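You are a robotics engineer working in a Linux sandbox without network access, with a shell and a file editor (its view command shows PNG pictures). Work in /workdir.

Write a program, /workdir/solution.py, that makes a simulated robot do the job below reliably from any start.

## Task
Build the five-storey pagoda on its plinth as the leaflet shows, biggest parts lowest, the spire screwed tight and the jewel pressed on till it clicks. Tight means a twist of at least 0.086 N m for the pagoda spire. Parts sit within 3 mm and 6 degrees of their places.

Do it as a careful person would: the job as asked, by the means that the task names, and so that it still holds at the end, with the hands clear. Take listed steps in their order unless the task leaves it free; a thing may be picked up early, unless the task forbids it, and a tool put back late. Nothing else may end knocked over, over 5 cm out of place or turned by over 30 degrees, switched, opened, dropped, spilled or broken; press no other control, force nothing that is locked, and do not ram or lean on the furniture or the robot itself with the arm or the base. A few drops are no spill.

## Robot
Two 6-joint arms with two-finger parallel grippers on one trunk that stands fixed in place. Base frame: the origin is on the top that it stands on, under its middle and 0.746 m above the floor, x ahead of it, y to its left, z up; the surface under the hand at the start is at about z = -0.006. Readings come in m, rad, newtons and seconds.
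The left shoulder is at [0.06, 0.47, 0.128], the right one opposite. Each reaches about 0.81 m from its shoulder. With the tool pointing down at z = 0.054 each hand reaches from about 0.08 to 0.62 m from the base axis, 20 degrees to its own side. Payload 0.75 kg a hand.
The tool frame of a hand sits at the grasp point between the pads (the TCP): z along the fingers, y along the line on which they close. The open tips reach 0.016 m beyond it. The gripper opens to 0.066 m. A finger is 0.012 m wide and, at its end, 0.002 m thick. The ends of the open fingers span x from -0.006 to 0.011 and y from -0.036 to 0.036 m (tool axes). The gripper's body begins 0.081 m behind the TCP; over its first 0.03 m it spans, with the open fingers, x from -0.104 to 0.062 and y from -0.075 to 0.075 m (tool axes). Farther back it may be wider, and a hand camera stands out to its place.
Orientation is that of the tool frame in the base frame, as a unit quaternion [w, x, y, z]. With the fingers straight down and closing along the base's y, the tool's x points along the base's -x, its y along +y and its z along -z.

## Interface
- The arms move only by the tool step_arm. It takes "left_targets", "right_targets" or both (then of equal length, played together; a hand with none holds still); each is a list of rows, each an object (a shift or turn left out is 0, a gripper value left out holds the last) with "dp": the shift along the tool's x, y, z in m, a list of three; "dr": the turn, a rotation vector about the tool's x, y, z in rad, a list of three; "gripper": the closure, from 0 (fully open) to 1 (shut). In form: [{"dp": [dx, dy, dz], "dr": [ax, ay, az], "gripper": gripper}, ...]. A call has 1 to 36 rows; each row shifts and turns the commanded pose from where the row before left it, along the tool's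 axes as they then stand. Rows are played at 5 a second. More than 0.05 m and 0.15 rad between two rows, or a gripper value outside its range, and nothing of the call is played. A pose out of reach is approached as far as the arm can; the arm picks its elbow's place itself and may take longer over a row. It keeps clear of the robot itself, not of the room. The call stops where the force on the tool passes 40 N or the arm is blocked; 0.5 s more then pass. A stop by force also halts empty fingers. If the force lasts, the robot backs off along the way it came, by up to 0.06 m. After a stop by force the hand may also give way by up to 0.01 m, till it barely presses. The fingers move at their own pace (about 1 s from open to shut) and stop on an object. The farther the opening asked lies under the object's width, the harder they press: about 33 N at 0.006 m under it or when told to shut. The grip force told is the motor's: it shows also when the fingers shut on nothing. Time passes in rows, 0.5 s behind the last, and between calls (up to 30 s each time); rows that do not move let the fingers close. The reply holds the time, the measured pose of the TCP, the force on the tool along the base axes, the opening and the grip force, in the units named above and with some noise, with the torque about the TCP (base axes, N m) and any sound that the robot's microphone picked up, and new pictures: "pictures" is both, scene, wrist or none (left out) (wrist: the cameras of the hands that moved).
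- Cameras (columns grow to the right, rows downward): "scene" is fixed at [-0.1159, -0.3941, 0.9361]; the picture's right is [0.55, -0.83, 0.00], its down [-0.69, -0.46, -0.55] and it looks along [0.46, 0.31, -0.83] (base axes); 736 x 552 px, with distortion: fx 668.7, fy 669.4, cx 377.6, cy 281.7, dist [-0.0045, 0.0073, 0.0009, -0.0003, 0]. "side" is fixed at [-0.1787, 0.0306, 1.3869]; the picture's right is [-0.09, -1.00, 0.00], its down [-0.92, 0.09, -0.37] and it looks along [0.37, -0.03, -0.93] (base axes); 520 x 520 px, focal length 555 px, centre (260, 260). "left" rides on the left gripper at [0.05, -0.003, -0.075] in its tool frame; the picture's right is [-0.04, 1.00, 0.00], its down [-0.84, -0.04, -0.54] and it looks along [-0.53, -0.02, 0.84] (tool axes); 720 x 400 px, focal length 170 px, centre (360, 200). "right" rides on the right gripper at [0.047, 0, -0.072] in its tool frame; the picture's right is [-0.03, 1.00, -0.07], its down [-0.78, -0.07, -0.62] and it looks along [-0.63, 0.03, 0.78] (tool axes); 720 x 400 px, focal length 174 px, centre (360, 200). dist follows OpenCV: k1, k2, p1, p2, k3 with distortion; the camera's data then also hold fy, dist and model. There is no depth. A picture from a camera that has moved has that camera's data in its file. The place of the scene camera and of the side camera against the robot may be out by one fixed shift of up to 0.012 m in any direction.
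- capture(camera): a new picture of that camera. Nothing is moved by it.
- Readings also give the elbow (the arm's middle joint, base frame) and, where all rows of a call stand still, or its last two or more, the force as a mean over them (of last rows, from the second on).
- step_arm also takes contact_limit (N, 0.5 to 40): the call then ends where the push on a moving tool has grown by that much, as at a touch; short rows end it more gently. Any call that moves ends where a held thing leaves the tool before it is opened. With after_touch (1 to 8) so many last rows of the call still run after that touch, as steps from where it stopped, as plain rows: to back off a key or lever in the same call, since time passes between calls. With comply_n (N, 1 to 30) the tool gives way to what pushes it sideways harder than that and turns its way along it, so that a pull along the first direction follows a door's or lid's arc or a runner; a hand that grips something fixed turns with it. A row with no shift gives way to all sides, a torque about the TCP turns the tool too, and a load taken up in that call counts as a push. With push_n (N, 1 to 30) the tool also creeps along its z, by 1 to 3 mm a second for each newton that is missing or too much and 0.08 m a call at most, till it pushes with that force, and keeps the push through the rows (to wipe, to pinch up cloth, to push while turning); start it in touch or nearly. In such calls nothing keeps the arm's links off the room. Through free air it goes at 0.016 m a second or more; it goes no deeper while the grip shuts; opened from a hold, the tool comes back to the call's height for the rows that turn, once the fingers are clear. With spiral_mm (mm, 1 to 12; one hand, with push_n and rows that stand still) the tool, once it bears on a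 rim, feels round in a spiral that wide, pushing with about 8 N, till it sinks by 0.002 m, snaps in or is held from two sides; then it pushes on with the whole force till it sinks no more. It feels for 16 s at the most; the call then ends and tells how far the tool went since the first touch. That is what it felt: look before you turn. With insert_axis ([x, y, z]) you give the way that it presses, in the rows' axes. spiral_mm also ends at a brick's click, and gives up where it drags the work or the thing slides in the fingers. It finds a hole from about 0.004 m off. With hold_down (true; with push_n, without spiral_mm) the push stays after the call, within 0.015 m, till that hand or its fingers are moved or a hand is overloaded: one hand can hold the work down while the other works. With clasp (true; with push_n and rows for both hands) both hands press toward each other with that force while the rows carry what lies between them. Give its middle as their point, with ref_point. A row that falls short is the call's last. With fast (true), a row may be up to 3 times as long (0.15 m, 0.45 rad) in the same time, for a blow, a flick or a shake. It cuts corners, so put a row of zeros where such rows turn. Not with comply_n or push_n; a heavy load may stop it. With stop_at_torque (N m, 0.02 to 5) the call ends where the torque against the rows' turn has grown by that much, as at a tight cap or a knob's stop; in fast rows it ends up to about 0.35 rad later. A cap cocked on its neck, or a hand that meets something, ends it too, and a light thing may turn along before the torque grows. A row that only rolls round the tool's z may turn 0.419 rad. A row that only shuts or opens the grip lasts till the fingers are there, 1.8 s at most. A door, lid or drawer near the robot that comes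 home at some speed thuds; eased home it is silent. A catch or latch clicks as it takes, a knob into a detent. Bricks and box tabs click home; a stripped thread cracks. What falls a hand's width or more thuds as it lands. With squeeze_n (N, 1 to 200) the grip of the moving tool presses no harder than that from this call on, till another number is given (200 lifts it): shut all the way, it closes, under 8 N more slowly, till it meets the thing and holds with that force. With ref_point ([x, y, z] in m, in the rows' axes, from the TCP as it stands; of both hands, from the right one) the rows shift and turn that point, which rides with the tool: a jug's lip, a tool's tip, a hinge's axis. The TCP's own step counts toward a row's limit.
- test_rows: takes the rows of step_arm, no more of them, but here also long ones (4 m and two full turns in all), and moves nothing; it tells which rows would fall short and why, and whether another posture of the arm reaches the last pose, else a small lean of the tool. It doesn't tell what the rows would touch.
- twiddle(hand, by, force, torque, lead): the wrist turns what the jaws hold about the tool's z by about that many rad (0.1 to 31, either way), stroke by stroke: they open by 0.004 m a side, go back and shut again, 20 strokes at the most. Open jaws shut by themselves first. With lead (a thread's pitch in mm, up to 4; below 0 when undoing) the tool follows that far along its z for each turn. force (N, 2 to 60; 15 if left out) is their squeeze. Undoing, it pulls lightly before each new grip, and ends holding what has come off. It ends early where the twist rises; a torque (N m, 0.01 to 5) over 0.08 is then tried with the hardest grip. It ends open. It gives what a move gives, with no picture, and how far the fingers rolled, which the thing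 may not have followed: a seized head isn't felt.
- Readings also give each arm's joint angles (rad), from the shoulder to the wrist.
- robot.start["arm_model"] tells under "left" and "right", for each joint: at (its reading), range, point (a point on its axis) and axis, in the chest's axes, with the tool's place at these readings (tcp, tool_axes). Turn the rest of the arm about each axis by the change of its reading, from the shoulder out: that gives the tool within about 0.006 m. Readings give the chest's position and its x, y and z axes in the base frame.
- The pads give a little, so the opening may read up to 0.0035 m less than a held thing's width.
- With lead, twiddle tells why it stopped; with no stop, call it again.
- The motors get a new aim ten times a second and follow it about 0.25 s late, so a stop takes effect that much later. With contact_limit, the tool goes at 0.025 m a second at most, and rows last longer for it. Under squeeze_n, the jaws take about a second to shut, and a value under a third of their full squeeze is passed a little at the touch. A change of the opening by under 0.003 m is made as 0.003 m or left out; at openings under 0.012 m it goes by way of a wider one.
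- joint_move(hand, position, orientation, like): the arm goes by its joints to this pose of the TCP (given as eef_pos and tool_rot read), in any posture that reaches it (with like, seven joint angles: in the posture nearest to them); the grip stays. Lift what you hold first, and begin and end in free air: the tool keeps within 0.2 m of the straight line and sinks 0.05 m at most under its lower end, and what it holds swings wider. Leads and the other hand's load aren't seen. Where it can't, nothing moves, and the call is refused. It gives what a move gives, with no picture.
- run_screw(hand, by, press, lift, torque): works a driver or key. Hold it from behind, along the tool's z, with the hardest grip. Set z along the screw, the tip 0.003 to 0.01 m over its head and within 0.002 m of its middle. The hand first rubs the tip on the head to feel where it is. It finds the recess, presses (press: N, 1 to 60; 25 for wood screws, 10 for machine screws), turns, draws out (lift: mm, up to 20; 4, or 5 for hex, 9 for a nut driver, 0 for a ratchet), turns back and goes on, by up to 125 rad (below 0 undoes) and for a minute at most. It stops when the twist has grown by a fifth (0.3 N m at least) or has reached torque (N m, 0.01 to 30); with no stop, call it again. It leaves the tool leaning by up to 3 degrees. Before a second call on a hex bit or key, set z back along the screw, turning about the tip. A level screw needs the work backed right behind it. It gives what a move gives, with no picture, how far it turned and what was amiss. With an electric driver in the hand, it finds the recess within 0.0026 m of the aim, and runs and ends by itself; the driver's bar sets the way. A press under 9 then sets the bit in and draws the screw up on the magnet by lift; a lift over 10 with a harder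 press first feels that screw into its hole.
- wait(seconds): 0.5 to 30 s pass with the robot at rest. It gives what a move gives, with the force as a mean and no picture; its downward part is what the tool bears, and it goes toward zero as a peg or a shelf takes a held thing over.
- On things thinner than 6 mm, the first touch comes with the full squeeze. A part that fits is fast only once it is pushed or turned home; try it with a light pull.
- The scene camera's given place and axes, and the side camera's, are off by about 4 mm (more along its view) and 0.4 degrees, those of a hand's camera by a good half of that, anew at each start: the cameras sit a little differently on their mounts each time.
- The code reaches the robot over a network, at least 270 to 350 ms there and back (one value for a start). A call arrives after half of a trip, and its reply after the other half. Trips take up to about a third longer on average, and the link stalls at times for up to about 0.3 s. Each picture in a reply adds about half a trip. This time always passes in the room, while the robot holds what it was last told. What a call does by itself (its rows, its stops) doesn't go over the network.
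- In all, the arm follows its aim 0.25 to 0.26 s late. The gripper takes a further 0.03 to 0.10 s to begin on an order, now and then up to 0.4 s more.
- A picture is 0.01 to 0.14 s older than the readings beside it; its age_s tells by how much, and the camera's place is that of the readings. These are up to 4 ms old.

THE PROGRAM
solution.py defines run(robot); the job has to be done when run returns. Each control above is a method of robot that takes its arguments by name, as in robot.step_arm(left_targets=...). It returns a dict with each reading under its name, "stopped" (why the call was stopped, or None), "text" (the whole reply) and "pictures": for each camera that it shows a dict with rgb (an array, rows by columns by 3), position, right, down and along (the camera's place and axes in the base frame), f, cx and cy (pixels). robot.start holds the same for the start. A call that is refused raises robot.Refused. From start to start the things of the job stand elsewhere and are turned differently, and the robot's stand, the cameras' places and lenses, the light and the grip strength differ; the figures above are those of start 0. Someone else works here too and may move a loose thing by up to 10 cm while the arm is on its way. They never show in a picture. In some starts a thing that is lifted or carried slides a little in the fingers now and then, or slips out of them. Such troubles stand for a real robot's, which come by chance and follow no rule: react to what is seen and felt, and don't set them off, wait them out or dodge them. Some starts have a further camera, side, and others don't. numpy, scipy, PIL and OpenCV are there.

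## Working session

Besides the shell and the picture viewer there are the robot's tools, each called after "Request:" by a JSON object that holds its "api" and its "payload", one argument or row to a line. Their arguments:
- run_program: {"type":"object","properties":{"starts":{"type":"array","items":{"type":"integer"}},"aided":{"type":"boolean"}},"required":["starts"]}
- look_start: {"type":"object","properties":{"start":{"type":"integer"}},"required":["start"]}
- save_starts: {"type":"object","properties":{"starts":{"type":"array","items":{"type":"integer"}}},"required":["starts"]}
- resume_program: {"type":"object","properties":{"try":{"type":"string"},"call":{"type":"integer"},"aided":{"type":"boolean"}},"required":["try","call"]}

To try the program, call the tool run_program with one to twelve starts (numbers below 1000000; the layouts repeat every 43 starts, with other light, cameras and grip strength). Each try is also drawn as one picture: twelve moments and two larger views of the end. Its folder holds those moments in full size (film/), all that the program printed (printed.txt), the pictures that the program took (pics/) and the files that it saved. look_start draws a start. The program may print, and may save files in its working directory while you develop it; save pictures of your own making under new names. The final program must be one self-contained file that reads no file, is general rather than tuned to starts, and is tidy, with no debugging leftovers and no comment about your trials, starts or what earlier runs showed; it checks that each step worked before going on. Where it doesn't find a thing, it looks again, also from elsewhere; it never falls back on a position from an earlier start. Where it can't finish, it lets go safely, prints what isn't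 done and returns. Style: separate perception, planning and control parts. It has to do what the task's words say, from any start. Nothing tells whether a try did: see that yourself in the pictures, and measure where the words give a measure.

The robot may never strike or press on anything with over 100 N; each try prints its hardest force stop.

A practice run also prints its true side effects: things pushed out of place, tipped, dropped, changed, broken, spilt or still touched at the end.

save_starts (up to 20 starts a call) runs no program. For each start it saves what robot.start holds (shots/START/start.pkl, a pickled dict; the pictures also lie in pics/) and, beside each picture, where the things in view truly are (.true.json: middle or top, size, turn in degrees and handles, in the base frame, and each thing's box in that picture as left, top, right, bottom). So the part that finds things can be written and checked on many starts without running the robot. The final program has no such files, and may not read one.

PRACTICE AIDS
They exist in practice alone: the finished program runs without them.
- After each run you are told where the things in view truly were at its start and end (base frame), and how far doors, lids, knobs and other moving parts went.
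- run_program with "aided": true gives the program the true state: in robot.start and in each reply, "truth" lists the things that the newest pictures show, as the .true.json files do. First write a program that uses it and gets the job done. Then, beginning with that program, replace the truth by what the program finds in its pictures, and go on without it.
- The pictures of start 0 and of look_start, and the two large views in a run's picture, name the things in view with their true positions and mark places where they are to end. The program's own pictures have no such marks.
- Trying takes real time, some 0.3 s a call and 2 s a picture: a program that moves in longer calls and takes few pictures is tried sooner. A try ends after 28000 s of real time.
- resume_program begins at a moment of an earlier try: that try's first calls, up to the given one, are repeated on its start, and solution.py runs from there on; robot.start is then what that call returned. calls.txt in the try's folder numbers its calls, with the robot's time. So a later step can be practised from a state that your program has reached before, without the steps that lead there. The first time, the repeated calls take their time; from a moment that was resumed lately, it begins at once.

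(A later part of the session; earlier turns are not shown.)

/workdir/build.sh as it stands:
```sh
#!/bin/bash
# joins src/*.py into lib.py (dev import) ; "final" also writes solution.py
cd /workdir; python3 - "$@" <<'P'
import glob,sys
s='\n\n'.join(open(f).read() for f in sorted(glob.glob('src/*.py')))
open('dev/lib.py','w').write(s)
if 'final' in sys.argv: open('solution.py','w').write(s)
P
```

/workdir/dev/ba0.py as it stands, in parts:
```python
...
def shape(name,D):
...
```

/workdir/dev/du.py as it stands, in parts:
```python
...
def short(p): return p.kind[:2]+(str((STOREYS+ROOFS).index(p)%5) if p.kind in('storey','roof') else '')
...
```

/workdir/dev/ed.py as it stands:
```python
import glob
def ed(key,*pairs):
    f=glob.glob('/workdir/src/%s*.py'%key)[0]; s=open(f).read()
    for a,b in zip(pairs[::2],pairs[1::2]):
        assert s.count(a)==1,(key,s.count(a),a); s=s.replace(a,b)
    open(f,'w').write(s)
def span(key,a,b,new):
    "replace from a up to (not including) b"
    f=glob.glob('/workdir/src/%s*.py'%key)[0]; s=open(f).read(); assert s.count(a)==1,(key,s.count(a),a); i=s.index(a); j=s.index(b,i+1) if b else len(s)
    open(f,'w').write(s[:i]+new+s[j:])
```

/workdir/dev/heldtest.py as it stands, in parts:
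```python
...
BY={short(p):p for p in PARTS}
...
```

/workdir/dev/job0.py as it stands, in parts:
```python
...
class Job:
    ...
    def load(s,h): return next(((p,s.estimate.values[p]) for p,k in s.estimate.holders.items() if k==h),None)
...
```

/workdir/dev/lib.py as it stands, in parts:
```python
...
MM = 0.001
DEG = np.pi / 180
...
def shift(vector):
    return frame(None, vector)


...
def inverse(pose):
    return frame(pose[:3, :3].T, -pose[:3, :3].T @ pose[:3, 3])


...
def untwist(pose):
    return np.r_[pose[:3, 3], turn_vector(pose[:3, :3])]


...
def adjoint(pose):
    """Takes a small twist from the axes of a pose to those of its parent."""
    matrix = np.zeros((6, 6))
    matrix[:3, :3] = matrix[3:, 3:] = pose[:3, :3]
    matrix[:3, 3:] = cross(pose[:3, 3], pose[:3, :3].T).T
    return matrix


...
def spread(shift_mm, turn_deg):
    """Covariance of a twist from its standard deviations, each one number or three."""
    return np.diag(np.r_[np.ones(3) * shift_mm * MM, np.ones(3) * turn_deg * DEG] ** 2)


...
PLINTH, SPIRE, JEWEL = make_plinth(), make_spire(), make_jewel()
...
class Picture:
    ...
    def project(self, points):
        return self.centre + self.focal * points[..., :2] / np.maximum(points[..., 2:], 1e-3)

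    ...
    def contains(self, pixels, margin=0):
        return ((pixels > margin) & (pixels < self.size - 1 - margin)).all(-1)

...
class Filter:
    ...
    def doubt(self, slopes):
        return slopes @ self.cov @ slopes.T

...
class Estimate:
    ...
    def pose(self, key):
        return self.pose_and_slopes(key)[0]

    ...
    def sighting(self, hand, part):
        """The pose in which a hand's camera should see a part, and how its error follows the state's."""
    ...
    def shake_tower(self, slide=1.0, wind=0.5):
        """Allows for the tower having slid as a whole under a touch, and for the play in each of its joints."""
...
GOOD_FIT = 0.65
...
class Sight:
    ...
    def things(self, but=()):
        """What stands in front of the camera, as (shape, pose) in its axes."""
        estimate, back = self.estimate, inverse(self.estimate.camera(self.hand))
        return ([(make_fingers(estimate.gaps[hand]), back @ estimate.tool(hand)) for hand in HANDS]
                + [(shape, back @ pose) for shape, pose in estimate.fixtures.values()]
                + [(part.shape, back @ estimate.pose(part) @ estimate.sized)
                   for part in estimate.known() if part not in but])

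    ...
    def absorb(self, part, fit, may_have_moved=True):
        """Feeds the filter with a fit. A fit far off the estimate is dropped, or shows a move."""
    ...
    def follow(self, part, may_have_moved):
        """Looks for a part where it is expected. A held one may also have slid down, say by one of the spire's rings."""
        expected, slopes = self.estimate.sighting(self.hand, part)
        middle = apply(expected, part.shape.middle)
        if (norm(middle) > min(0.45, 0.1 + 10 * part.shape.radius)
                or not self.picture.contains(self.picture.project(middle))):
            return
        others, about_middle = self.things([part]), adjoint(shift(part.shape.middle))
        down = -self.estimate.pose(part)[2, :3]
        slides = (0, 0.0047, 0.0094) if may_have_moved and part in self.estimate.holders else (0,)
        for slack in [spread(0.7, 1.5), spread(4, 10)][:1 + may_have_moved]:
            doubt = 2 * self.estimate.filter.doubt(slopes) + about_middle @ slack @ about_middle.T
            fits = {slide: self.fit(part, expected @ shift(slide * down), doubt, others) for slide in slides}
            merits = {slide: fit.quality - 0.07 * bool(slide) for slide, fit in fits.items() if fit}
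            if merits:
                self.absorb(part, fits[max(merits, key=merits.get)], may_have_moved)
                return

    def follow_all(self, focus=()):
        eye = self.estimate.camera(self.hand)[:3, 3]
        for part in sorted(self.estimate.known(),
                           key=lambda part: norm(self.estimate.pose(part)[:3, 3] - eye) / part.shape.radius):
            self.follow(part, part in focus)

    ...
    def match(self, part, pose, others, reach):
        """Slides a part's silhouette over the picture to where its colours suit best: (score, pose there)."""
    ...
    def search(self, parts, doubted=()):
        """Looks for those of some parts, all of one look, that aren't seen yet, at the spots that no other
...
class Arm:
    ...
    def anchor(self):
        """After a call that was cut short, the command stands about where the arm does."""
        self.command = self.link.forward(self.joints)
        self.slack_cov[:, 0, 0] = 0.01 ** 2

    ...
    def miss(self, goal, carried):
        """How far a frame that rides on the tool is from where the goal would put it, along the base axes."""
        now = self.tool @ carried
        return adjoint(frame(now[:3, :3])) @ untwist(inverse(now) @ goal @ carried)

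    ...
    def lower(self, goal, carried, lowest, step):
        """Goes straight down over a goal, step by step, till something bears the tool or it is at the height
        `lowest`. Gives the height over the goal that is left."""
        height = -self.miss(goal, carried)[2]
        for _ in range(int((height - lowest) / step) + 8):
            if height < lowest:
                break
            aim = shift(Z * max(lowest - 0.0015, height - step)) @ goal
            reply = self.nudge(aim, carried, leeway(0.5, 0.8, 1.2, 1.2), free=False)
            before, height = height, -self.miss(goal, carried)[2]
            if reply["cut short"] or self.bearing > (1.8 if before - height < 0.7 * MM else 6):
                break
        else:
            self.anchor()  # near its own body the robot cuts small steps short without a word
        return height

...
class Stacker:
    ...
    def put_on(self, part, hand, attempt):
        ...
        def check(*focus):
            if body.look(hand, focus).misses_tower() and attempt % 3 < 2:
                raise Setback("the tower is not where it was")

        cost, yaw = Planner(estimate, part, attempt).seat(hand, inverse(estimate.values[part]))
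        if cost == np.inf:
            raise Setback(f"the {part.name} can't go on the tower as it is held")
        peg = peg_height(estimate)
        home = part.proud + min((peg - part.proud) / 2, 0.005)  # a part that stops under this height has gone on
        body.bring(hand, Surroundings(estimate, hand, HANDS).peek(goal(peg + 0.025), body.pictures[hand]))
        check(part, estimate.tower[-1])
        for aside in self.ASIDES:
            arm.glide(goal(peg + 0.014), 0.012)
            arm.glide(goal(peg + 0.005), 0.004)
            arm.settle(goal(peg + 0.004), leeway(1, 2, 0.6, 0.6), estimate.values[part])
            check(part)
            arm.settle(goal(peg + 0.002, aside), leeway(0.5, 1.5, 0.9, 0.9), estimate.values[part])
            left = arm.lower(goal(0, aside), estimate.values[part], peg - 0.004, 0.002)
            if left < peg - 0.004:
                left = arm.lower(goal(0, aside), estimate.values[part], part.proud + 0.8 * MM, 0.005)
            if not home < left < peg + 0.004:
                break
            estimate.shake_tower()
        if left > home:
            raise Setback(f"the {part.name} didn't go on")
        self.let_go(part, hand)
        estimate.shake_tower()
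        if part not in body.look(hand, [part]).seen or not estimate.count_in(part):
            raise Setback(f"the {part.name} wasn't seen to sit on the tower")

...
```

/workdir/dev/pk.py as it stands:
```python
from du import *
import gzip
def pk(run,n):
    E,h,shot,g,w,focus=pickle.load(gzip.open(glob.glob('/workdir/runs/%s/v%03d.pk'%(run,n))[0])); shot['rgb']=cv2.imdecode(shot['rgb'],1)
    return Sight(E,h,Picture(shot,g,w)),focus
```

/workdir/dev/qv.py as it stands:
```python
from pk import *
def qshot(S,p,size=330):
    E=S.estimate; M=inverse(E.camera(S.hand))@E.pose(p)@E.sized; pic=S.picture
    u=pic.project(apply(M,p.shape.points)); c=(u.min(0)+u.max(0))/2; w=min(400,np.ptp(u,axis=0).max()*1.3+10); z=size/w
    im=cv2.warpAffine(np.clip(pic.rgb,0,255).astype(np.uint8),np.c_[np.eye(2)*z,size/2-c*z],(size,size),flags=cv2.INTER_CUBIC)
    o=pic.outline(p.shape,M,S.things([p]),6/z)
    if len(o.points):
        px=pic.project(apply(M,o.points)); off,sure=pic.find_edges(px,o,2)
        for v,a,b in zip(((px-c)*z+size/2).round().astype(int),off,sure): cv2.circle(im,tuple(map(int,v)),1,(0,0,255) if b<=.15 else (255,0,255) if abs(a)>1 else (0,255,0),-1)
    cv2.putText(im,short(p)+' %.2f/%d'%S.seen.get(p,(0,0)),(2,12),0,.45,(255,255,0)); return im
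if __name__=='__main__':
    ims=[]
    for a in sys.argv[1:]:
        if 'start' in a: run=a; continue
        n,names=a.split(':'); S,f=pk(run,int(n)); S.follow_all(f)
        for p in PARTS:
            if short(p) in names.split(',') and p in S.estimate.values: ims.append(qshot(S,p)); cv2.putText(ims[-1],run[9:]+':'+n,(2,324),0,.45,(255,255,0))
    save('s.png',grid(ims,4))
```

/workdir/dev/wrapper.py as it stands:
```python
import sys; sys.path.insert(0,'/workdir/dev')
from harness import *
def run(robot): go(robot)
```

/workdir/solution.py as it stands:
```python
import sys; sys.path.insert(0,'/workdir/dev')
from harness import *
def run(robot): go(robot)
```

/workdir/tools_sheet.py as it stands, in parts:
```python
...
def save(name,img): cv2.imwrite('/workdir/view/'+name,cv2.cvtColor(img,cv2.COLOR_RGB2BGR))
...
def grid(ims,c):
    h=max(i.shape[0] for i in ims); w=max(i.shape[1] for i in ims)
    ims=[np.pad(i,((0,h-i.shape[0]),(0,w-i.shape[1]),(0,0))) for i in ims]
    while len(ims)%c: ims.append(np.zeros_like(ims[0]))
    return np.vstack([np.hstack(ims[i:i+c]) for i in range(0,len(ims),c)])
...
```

```bash
cd /workdir/dev && cat > sl2.py <<'P'
from heldtest import *
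from qv import qshot
ims=[]
for c in pickle.load(open('heldset.pkl','rb')):
    if c['part']!='sp': continue
    for n,_ in c['looks'][1:]:
        S,f=pk(c['run'],n); E=S.estimate; p=SPIRE
        exp,sl=E.sighting(S.hand,p); ab=adjoint(shift(p.shape.middle)); doubt=2*E.filter.doubt(sl)+ab@spread(.7,1.5)@ab.T
        F=[S.fit(p,exp@shift(-s*E.pose(p)[2,:3]),doubt,S.things([p])) for s in (0,.0047,.0094)]
        q=[round(float(x.quality),2) if x else 0 for x in F]
        if max(q[1:])>q[0]-.03: 
            print(c['run'],n,q,[x and (untwist(inverse(exp)@x.pose)/([MM]*3+[DEG]*3)).round() for x in F])
            if '404' in c['run']: ims.append(qshot(S,p)); S.follow_all(f); ims.append(qshot(S,p))
save('s.png',grid(ims,4))
P
python3 sl2.py
```

```text
046_start350 395 [0.83, 0.91, 0] [array([-1., -0.,  1., -0.,  1.,  0.]), array([-0., -0., -0., -0.,  1., -0.]), None]
046_start352 399 [0.86, 0.89, 0.69] [array([ 0., -0.,  1., -0., -0.,  0.]), array([ 0., -0., -0., -0.,  0., -0.]), array([ 1., -1., -5.,  0.,  2., -1.])]
046_start399 409 [0.9, 0.9, 0] [array([-1., -0.,  0.,  0.,  1.,  0.]), array([-1.,  0., -2.,  0.,  1.,  1.]), None]
047_start340 427 [0.9, 0.89, 0] [array([-1., -0.,  2.,  0., -0.,  0.]), array([-1., -0.,  1.,  0.,  0., -0.]), None]
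047_start349 385 [0.9, 0.91, 0] [array([-0.,  0.,  1.,  0., -0.,  0.]), array([-0.,  0.,  0.,  0.,  0.,  0.]), None]
047_start360 404 [0.82, 0.81, 0.71] [array([-1., -1.,  1., -0., -2.,  0.]), array([ 1., -1., -3., -0., -2., -0.]), array([ 4., -1., -7., -0., -6., -0.])]
048_start404 424 [0.77, 0.69, 0.81] [array([-0.,  0.,  1.,  0., -1., -0.]), array([ 1.,  0., -2.,  0., -2.,  1.]), array([ 3., -0., -8., -1., -3.,  0.])]
048_start404 428 [0, 0, 0] [None, None, None]
048_start408 419 [0, 0, 0] [None, None, None]
048_start408 422 [0, 0, 0] [None, None, None]
056_start417 434 [0.7, 0.7, 0] [array([-1.,  0.,  1.,  0., -1.,  2.]), array([ 0., -0., -1.,  0., -5., -0.]), None]
056_start417 437 [0, 0, 0] [None, None, None]
056_start417 521 [0, 0, 0.66] [None, None, array([ 3.,  0., -6., -0., -6.,  1.])]
056_start417 525 [0, 0, 0.69] [None, None, array([ 2.,  1., -6.,  0., -4.,  1.])]
056_start418 449 [0, 0, 0] [None, None, None]
056_start423 475 [0.7, 0.91, 0.69] [array([ 2., -0., -2., -1., -0., -0.]), array([ 1., -0., -6., -1.,  0.,  0.]), array([  3.,   0., -11.,  -0.,  -2.,   1.])]
056_start423 478 [0.72, 0.94, 0.73] [array([ 2.,  0., -1., -0., -0., -1.]), array([ 1.,  0., -5., -0., -0., -0.]), array([  2.,   0., -10.,  -0.,  -1.,   1.])]
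```

View /workdir/view/s.png

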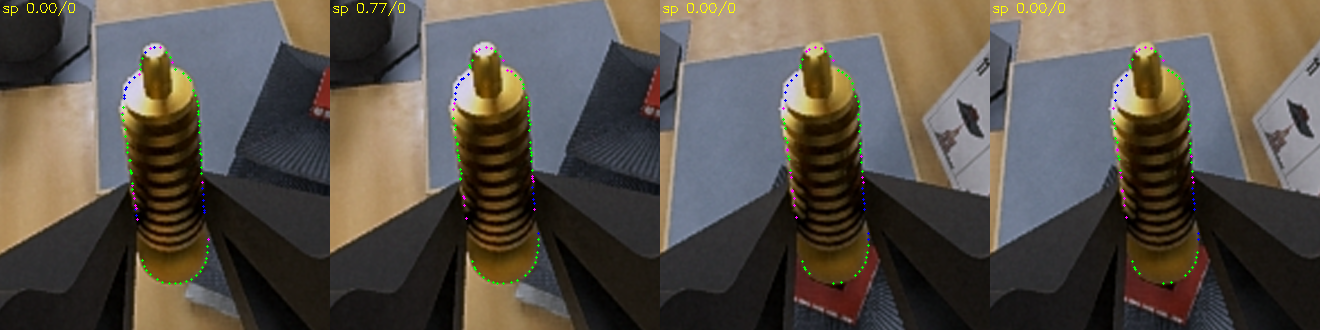

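```bash
cd /workdir && python3 - <<'P'
import sys; sys.path.insert(0,'dev')
from ed import *
span('35','''        down = -self.estimate.pose(part)[2, :3]''','''    def follow_all''','''        slid = expected @ shift(-0.0047 * self.estimate.pose(part)[2, :3])
        for slack in [spread(0.7, 1.5), spread(4, 10)][:1 + may_have_moved]:
            doubt = 2 * self.estimate.filter.doubt(slopes) + about_middle @ slack @ about_middle.T
            fit = self.fit(part, expected, doubt, others)
            if may_have_moved and part in self.estimate.holders:
                lower = self.fit(part, slid, doubt, others)
                if lower and lower.quality > (fit.quality if fit else GOOD_FIT) + 0.12:
                    fit = lower
            if fit:
                self.absorb(part, fit, may_have_moved)
                return

''')
ed('35','''A held one may also have slid down, say by one of the spire's rings."""''','''A held one may have slid down, even by one of the spire's rings."""''')
ed('50','''        height = -self.miss(goal, carried)[2]
        for _ in range(int((height - lowest) / step) + 8):
            if height < lowest:
                break
''','''        height, stalls = -self.miss(goal, carried)[2], 0
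        while height > lowest:
''','''            if reply["cut short"] or self.bearing > (1.8 if before - height < 0.7 * MM else 6):
                break
        else:
            self.anchor()  # near its own body the robot cuts small steps short without a word
''','''            stalled = before - height < 0.7 * MM
            stalls += stalled
            if reply["cut short"] or self.bearing > (1.8 if stalled else 6):
                break
            if stalls == 10:
                self.anchor()  # near its own body the robot cuts small steps short without a word
                break
''')
ed('60','''        home = part.proud + min((peg - part.proud) / 2, 0.005)  # a part that stops under this height has gone on
''','''        # A part that stops under this height has gone on. Pulled off again, the spire would take a storey along.
        home = peg - 0.0035 if part is SPIRE else part.proud + min((peg - part.proud) / 2, 0.005)
''')
P
./build.sh; awk 'length>120 {print FILENAME": "FNR}' src/*.py; cd dev; time python3 heldtest.py sp,je; python3 heldtest.py ro,st | awk '{print}' | tail -40
```

```text
046315 420 sp [1.8 1.1 0.4] 3 2 0.95/21,0.00/0 0.72/9,0.00/0 0.77/1,0.00/0
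046329 586 je [-1.4 -2.   1.7] 0 0 0.91/1,0.00/0 0.82/1,0.84/1 0.68/0,0.78/2
046349 382 sp [-2.1 -0.2 -0.5] 1 2 0.88/5,0.00/0 0.90/1,0.96/6 0.90/0,0.00/0
046352 617 je [-0.4  1.3  1. ] 1 4 0.92/1,0.00/0 0.96/0,0.93/0 0.96/0,0.90/0
046353 591 je [-0.6 -0.5  0.7] 0 5 0.88/0,0.00/0 0.99/0,0.89/0 0.97/0,0.84/2
046370 411 sp [ 0.1 -0.2  0.5] 1 5 0.95/1,0.00/0 0.80/4,0.71/4 0.89/1,0.00/0
046379 561 je [ 0.6 -1.7  1.9] 0 4 0.94/1,0.00/0 0.97/0,0.88/3 0.98/0,0.82/1
046388 437 sp [-1.1  2.6 -1.8] 1 8 0.99/2,0.00/0 0.87/1,0.70/5 0.90/0,0.00/0
046388 573 sp [-1.2  2.4 -0.1] 1 3 0.93/18,0.00/0 0.81/5,0.00/0 0.92/2,0.71/9
046391 801 je [-2.9 -0.8  0.9] 0 4 0.97/0,0.00/0 0.72/0,0.95/3 0.90/0,0.93/1
046399 539 je [-0.8 -1.2  1.1] 0 5 0.98/0,0.00/0 0.85/8,0.93/0 0.88/1,0.95/0
047305 667 je [ 1.2 -3.   0.5] 2 9 1.00/2,0.00/0 0.92/0,0.84/0 0.89/0,0.77/1
047322 391 sp [-2.8  2.2  0.8] 0 2 0.92/0,0.00/0 0.72/1,0.84/29 0.85/0,0.89/4
047327 628 je [ 1.5  1.1 -1.2] -1 4 0.89/2,0.00/0 0.84/0,0.92/0 0.87/0,0.90/1
047330 615 je [-0.6 -1.7  0.3] 0 5 0.98/0,0.00/0 0.90/1,0.84/2 0.93/1,0.90/1
047360 521 je [-0.3 -1.1  0.4] 3 3 0.98/2,0.00/0 0.99/2,0.94/1 0.97/1,0.84/1
048403 389 sp [ 0.7 -2.   0.3] 0 2 0.92/1,0.00/0 0.87/1,0.94/3 0.80/1,0.00/0
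048404 648 je [-0.8 -1.4  1.6] 0 5 0.95/1,0.00/0 0.81/1,0.88/0 0.91/1,0.91/1
048408 422 sp [-0.7  0.  -2.7] 9 8 0.67/6,0.00/0 0.00/0,0.99/14 0.00/0,0.85/1
048411 397 sp [-1.3  3.3 -0.1] 0 6 0.93/10,0.00/0 0.73/5,0.73/4 0.72/4,0.00/0
048411 655 je [0.1 5.4 1.3] 1 8 0.95/2,0.00/0 0.95/1,0.00/0 0.95/1,0.00/0
056417 437 sp [-1.8  5.5  3.8] 1 1 0.91/14,0.00/0 0.70/4,0.00/0 0.00/0,0.00/0
056417 525 sp [-1.6  3.7 -3. ] 1 2 0.79/20,0.00/0 0.00/0,0.96/58 0.00/0,0.00/0
056418 449 sp [-1.2 -0.7 -0.6] 4 8 0.93/20,0.00/0 0.70/30,0.75/3 0.00/0,0.00/0
056420 538 je [-1.6 -1.1 -0.2] 0 5 0.81/2,0.00/0 0.87/2,0.88/0 0.91/0,0.91/0
056421 510 je [-1.  -0.3  0.4] 1 5 0.91/2,0.00/0 0.93/0,0.86/0 0.82/2,0.80/0
056422 547 je [ 1.7 -1.8  1.5] 1 8 0.96/1,0.00/0 0.84/0,0.88/2 0.80/0,0.87/0
056423 478 sp [ 0.3 -0.9 -0.4] 0 14 0.95/2,0.00/0 0.90/97,0.73/0 0.94/0,0.82/0
96 median 0.98 rms 1.64 z rms 1.04 14 3
046315 155 ro1 [1.  2.5 1.4] 1 6 0.97/8,0.00/0 0.85/1,0.81/4 0.90/1,0.00/0
046315 344 st4 [ 3.  -0.6  0.3] 0 3 0.00/0,0.00/0 0.00/0,0.89/2 0.00/0,0.99/2
046352 89 ro0 [-2.  -0.4  0.1] 1 2 0.89/36,0.82/2 0.78/0,0.74/9 0.96/0,0.00/0
046353 54 st0 [-2.3 -0.6 -0.6] 0 2 0.91/0,1.00/0 0.81/26,0.83/30 0.80/8,1.00/5
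046391 114 st0 [-1.5 -0.1 -1.6] 1 5 0.00/0,0.00/0 0.00/0,0.86/4 0.00/0,0.00/0
046399 335 st4 [-0.8 -1.3  2.4] 0 2 0.88/0,0.00/0 0.76/37,0.96/3 0.77/2,0.98/1
047305 293 ro3 [-0.2 -1.3  5.1] -1 5 0.95/0,0.00/0 0.85/0,0.74/3 0.76/149,0.00/0
047327 162 st1 [-0.1 -1.1  1. ] 0 5 0.78/9,0.00/0 0.74/39,0.93/1 0.86/0,1.00/1
047340 87 ro0 [-1.5  1.1 -0.2] 0 5 0.92/39,0.87/0 0.88/0,0.98/15 0.97/39,0.00/0
047360 127 st1 [0.4 0.  2.6] 0 2 0.81/10,0.00/0 0.80/23,0.98/2 0.93/12,0.99/2
047360 252 st3 [-1.5  0.3  4. ] 1 4 0.74/11,0.00/0 0.77/2,0.95/6 0.70/15,0.93/3
047377 114 ro0 [-1.8 -1.1  0.3] 0 2 0.93/3,0.00/0 0.95/0,0.88/7 0.95/0,0.00/0
048401 92 ro0 [-2.5 -1.4 -0.1] 0 7 0.95/2,0.00/0 0.87/115,0.92/12 0.98/0,0.00/0
048401 244 st2 [-0.1  1.4  2. ] 0 5 0.92/1,0.00/0 0.83/0,0.94/2 0.87/13,0.94/0
048408 181 st2 [-0.3 -0.6  0.7] 1 5 0.83/7,0.81/3 0.91/1,0.96/1 0.85/1,0.97/0
056412 87 ro0 [-0.1  1.1 -0.2] 0 5 0.94/64,0.00/0 0.91/0,0.84/1 0.99/0,0.00/0
056414 86 ro0 [-1.4 -1.7 -0.4] 0 2 0.89/10,0.00/0 0.89/38,0.92/4 0.97/0,0.00/0
056416 257 st3 [-0.6  0.2  2.7] 1 2 0.93/0,0.74/1 0.95/0,0.96/3 0.92/9,0.96/0
056420 87 ro0 [-2.3  0.  -0.6] 1 2 0.96/2,0.00/0 0.97/0,0.98/2 0.97/0,0.00/0
478 median 0.72 rms 0.91 z rms 0.85 8 5
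real	0m31.326s
user	0m59.545s
sys	0m0.671s
```

```bash
cd /workdir && python3 - <<'P'
import sys; sys.path.insert(0,'dev')
from ed import *
ed('60','peg - 0.0035 if','peg - 0.004 if')
P
./build.sh; cd dev; cat > unseen.py <<'P'
from heldtest import *
from qv import qshot
ims=[]
for c in pickle.load(open('heldset.pkl','rb')):
    n=c['looks'][1][0]; p=BY[c['top'][0]]
    l=[l for l in open('../runs/%s/say.txt'%c['run']) if l.startswith('%d look'%n)][0]
    if not l.strip().endswith('UNSEEN'): continue
    S,f=pk(c['run'],n); E=S.estimate
    exp,sl=E.sighting(S.hand,p); ab=adjoint(shift(p.shape.middle)); o=[]
    for s in spread(.7,1.5),spread(4,10),spread(4,1.5):
        doubt=2*E.filter.doubt(sl)+ab@s@ab.T; x=S.picture.fit(p.shape,exp,doubt,S.things([p]),E.scale)
        x=x and S.picture.fit(p.shape,x.pose,doubt,S.things([p]),E.scale)
        o.append(x and '%.2f n%d %s'%(x.quality,x.count,(untwist(inverse(exp)@x.pose)/([MM]*3+[DEG]*3)).round().astype(int)))
    S.follow_all(f)
    if p not in S.seen: print(c['run'][9:],n,short(p),[short(q) for q in S.seen],*o); ims.append(qshot(S,p))
save('s.png',grid(ims[:8],4))
P
python3 unseen.py
```

```text
315 83 st0 ['ro0', 'pl', 'ro4'] 0.62 n296 [ 0  1  0 -1  0  0] 0.59 n278 [ 1  0  1 -3  0  2] 0.63 n293 [ 1  1  2 -1 -1  0]
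315 415 ro4 ['ro3', 'sp', 'st4'] 0.58 n345 [1 2 0 0 0 1] 0.57 n351 [ 2  2 -1  0  0  1] 0.61 n357 [ 2  2 -1  0  0  1]
388 569 ro4 ['sp', 'st4'] 0.53 n177 [-1  0  0  0  1  0] 0.57 n174 [ 0 -2 -1 -3  0 -1] 0.43 n177 [ 0  0 -1 -1  1 -1]
327 295 st2 ['ro2', 'ro0', 'ro4', 'st3'] 0.48 n181 [-1 -1  1  0  1  1] 0.55 n177 [ 0 -1  1 -1  1  1] 0.48 n185 [-1 -1  1  0  1  1]
409 358 st4 ['ro4', 'ro3', 'ro0', 'pl'] 0.62 n171 [-1  0  0  0  1 -1] 0.70 n159 [-1  0  0  0  1 -1] 0.62 n180 [-1  0  0  0  1 -1]
411 651 sp ['je'] 0.69 n387 [ 0 -2  0 -3  0  3] 0.71 n375 [ 0 -2  0 -4  0  9] 0.74 n384 [ 0 -2  0 -3  0  4]
417 434 ro4 ['sp', 'pl'] 0.49 n316 [-1  4  5  0  0  2] 0.58 n315 [-2  5  5 -1  0  1] 0.61 n303 [-2  5  5 -1  0  1]
```

View /workdir/view/s.png

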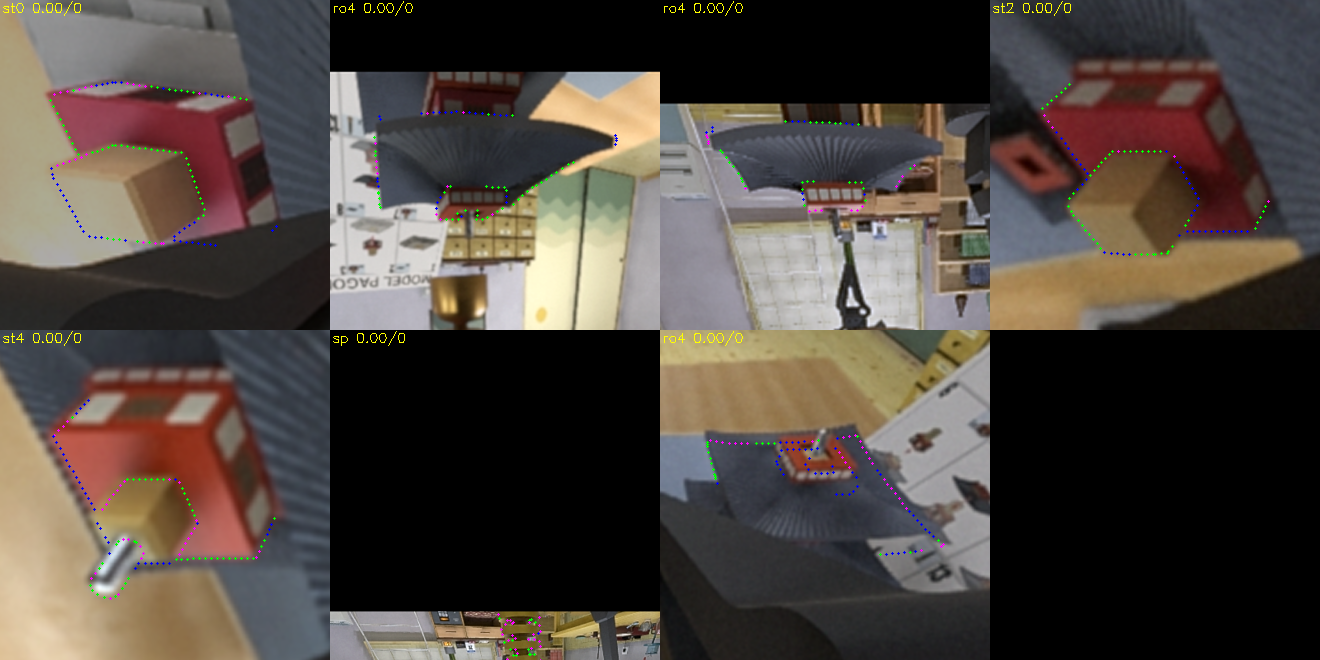

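```bash
cd /workdir && python3 - <<'P'
import sys; sys.path.insert(0,'dev')
from ed import *
ed('35','''                or not self.picture.contains(self.picture.project(middle))):
''','''                or not (may_have_moved or self.picture.contains(self.picture.project(middle)))):
''')
P
./build.sh; (cd dev; python3 heldtest.py je | grep -E "411|median"); ls -d runs/0{37,38,39,40,46,47,48,56}_* | wc -l; grep -l slipped runs/0{37,38,39,40,46,47,48,56}_*/printed.txt | wc -l; grep -ho "the [a-z ]* slipped" runs/0{37,38,39,40,46,47,48,56}_*/printed.txt | sed 's/.*: //' | sort | uniq -c | sort -rn;  grep -E "(spire|jewel) slipped" runs/*/printed.txt | cut -c1-120; python3 - <<'P'
import glob,re
for r in sorted(glob.glob('/workdir/runs/0[345][0-9]_*/say.txt')):
    if r[14:17] not in '037 038 039 046 047 048 056'.split(): continue
    T={int(l.split()[0]):l for l in open(r.replace('say','trace')) if re.match(r'\d+ \[',l)}
    h=None
    for l in open(r):
        if ' pick ' in l: h=int(l.split()[0])
        if 'slipped' in l:
            n=int(l.split()[0]); g=[k for k in range(h,n) if k in T and re.search(r' (2\d|3\d|4\d)\.\d \{',T[k])]
            t=lambda k: float(T[k].split()[2])
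            print(r[14:-8],l.split(':')[-1][5:-28],'after %.0f-%.0f s'%(t(n-1)-t(g[0]),t(n)-t(g[0])) if g else '',re.findall(r'\[.*?\]',T[n])[1],end='; ')
P
```

```text
048411 655 je [0.1 5.4 1.3] 1 8 0.95/2,0.00/0 0.95/1,0.00/0 0.95/1,0.00/0
45 median 1.04 rms 1.59 z rms 0.89 5 0
94
30
      8 the smallest roof slipped
      7 the medium roof slipped
      6 the spire slipped
      5 the small roof slipped
      5 the big roof slipped
      4 the jewel slipped
      4 the biggest storey slipped
      3 the biggest roof slipped
      3 the big storey slipped
runs/037_start48/printed.txt:500 Trying to put the spire on: the spire slipped out of the fingers.
runs/037_start72/printed.txt:562 Trying to put the jewel on: the jewel slipped out of the fingers.
runs/039_start109/printed.txt:555 Trying to put the spire on: the spire slipped out of the fingers.
runs/039_start96/printed.txt:432 Trying to put the spire on: the spire slipped out of the fingers.
runs/046_start349/printed.txt:610 Trying to put the jewel on: the jewel slipped out of the fingers.
runs/046_start388/printed.txt:543 Trying to put the spire on: the spire slipped out of the fingers.
runs/046_start391/printed.txt:766 Trying to put the jewel on: the jewel slipped out of the fingers.
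runs/047_start349/printed.txt:556 Trying to put the jewel on: the jewel slipped out of the fingers.
runs/048_start406/printed.txt:424 Trying to put the spire on: the spire slipped out of the fingers.
runs/056_start412/printed.txt:437 Trying to put the spire on: the spire slipped out of the fingers.
037_start47 biggest storey  after 0-4 s [0.1705, -0.3463, 0.0996]; 037_start48 smallest roof  after 34-36 s [0.2745, -0.0316, 0.2626]; 037_start48 spire  after 4-10 s [0.3403, -0.2735, 0.1119]; 037_start51 biggest storey  after 0-4 s [0.171, -0.1957, 0.0951]; 037_start51 smallest roof  after 16-18 s [0.232, 0.0705, 0.2663]; 037_start65 big storey  after 4-9 s [0.4113, -0.0832, 0.1303]; 037_start65 smallest roof  after 18-24 s [0.3483, 0.0965, 0.2799]; 037_start72 jewel  after 5-8 s [0.1718, -0.3183, 0.0731]; 037_start76 biggest roof  after 5-9 s [0.3093, 0.0641, 0.1235]; 037_start76 medium roof  after 5-12 s [0.3058, 0.1126, 0.1727]; 037_start82 medium roof  after 4-6 s [0.407, 0.3283, 0.1304]; 038_start64 biggest roof  after 0-2 s [0.4873, 0.351, 0.0637]; 038_start79 big roof  after 4-8 s [0.2598, 0.2141, 0.1462]; 039_start101 big storey  after 4-8 s [0.4264, -0.2276, 0.1482]; 039_start101 medium roof  after 0-3 s [0.3047, 0.1514, 0.0817]; 039_start109 small roof  after 0-2 s [0.3395, -0.1665, 0.0643]; 039_start109 spire  after 5-13 s [0.1958, -0.2386, 0.0679]; 039_start96 spire  after 4-9 s [0.327, -0.0826, 0.1932]; 046_start349 jewel  after 0-2 s [0.1045, -0.3414, 0.0306]; 046_start370 big roof  after 8-13 s [0.3784, 0.0852, 0.1575]; 046_start388 small roof  after 5-9 s [0.2152, 0.2741, 0.1802]; 046_start388 spire  after 0-2 s [0.318, -0.2849, 0.0577]; 046_start391 biggest storey  after 5-9 s [0.2025, -0.2713, 0.147]; 046_start391 big roof  after 4-9 s [0.1978, 0.0336, 0.171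]; 046_start391 smallest roof  after 4-9 s [0.3619, -0.2063, 0.2449]; 046_start391 jewel  after 5-8 s [0.2765, -0.3536, 0.0981]; 047_start305 smallest roof  after 4-10 s [0.3328, -0.1979, 0.2964]; 047_start340 smallest roof  after 4-9 s [0.2901, -0.0864, 0.2296]; 047_start349 jewel  after 0-1 s [0.1032, -0.3444, 0.0312]; 047_start397 medium roof  after 62-64 s [0.2162, 0.012, 0.168]; 048_start401 small roof  after 12-15 s [0.318, 0.0499, 0.2414]; 048_start406 big storey  after 0-3 s [0.3719, -0.2955, 0.0845]; 048_start406 small roof  after 0-2 s [0.4295, 0.2249, 0.0589]; 048_start406 spire  after 5-10 s [0.3687, -0.2696, 0.1283]; 048_start409 big roof  after 0-2 s [0.448, 0.3893, 0.0655]; 056_start412 medium roof  after 0-3 s [0.3946, 0.1541, 0.0791]; 056_start412 spire  after 18-20 s [0.2504, -0.1247, 0.2854]; 056_start414 big roof  after 0-3 s [0.2567, 0.2348, 0.078]; 056_start414 medium roof  after 4-8 s [0.3666, 0.1992, 0.2004]; 056_start422 smallest roof  after 4-8 s [0.2795, -0.044, 0.2]; 056_start423 biggest storey  after 5-8 s [0.0513, -0.1633, 0.1499]; 056_start423 smallest roof  after 20-24 s [0.2206, 0.0311, 0.2658]; 
```

```bash
cd /workdir && python3 - <<'P'
import sys; sys.path.insert(0,'dev')
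from ed import *
ed('60','''            if not home < left < peg + 0.004:
                break
            estimate.shake_tower()
        if left > home:
''','''            if part in estimate.fastened or not home < left < peg + 0.004:
                break
            estimate.shake_tower()
        if left > home and part not in estimate.fastened:
''')
P
./build.sh; awk 'length>120 {print FILENAME": "FNR}' src/*.py
cp dev/wrapper.py solution.py
```

```text
(no output)
```

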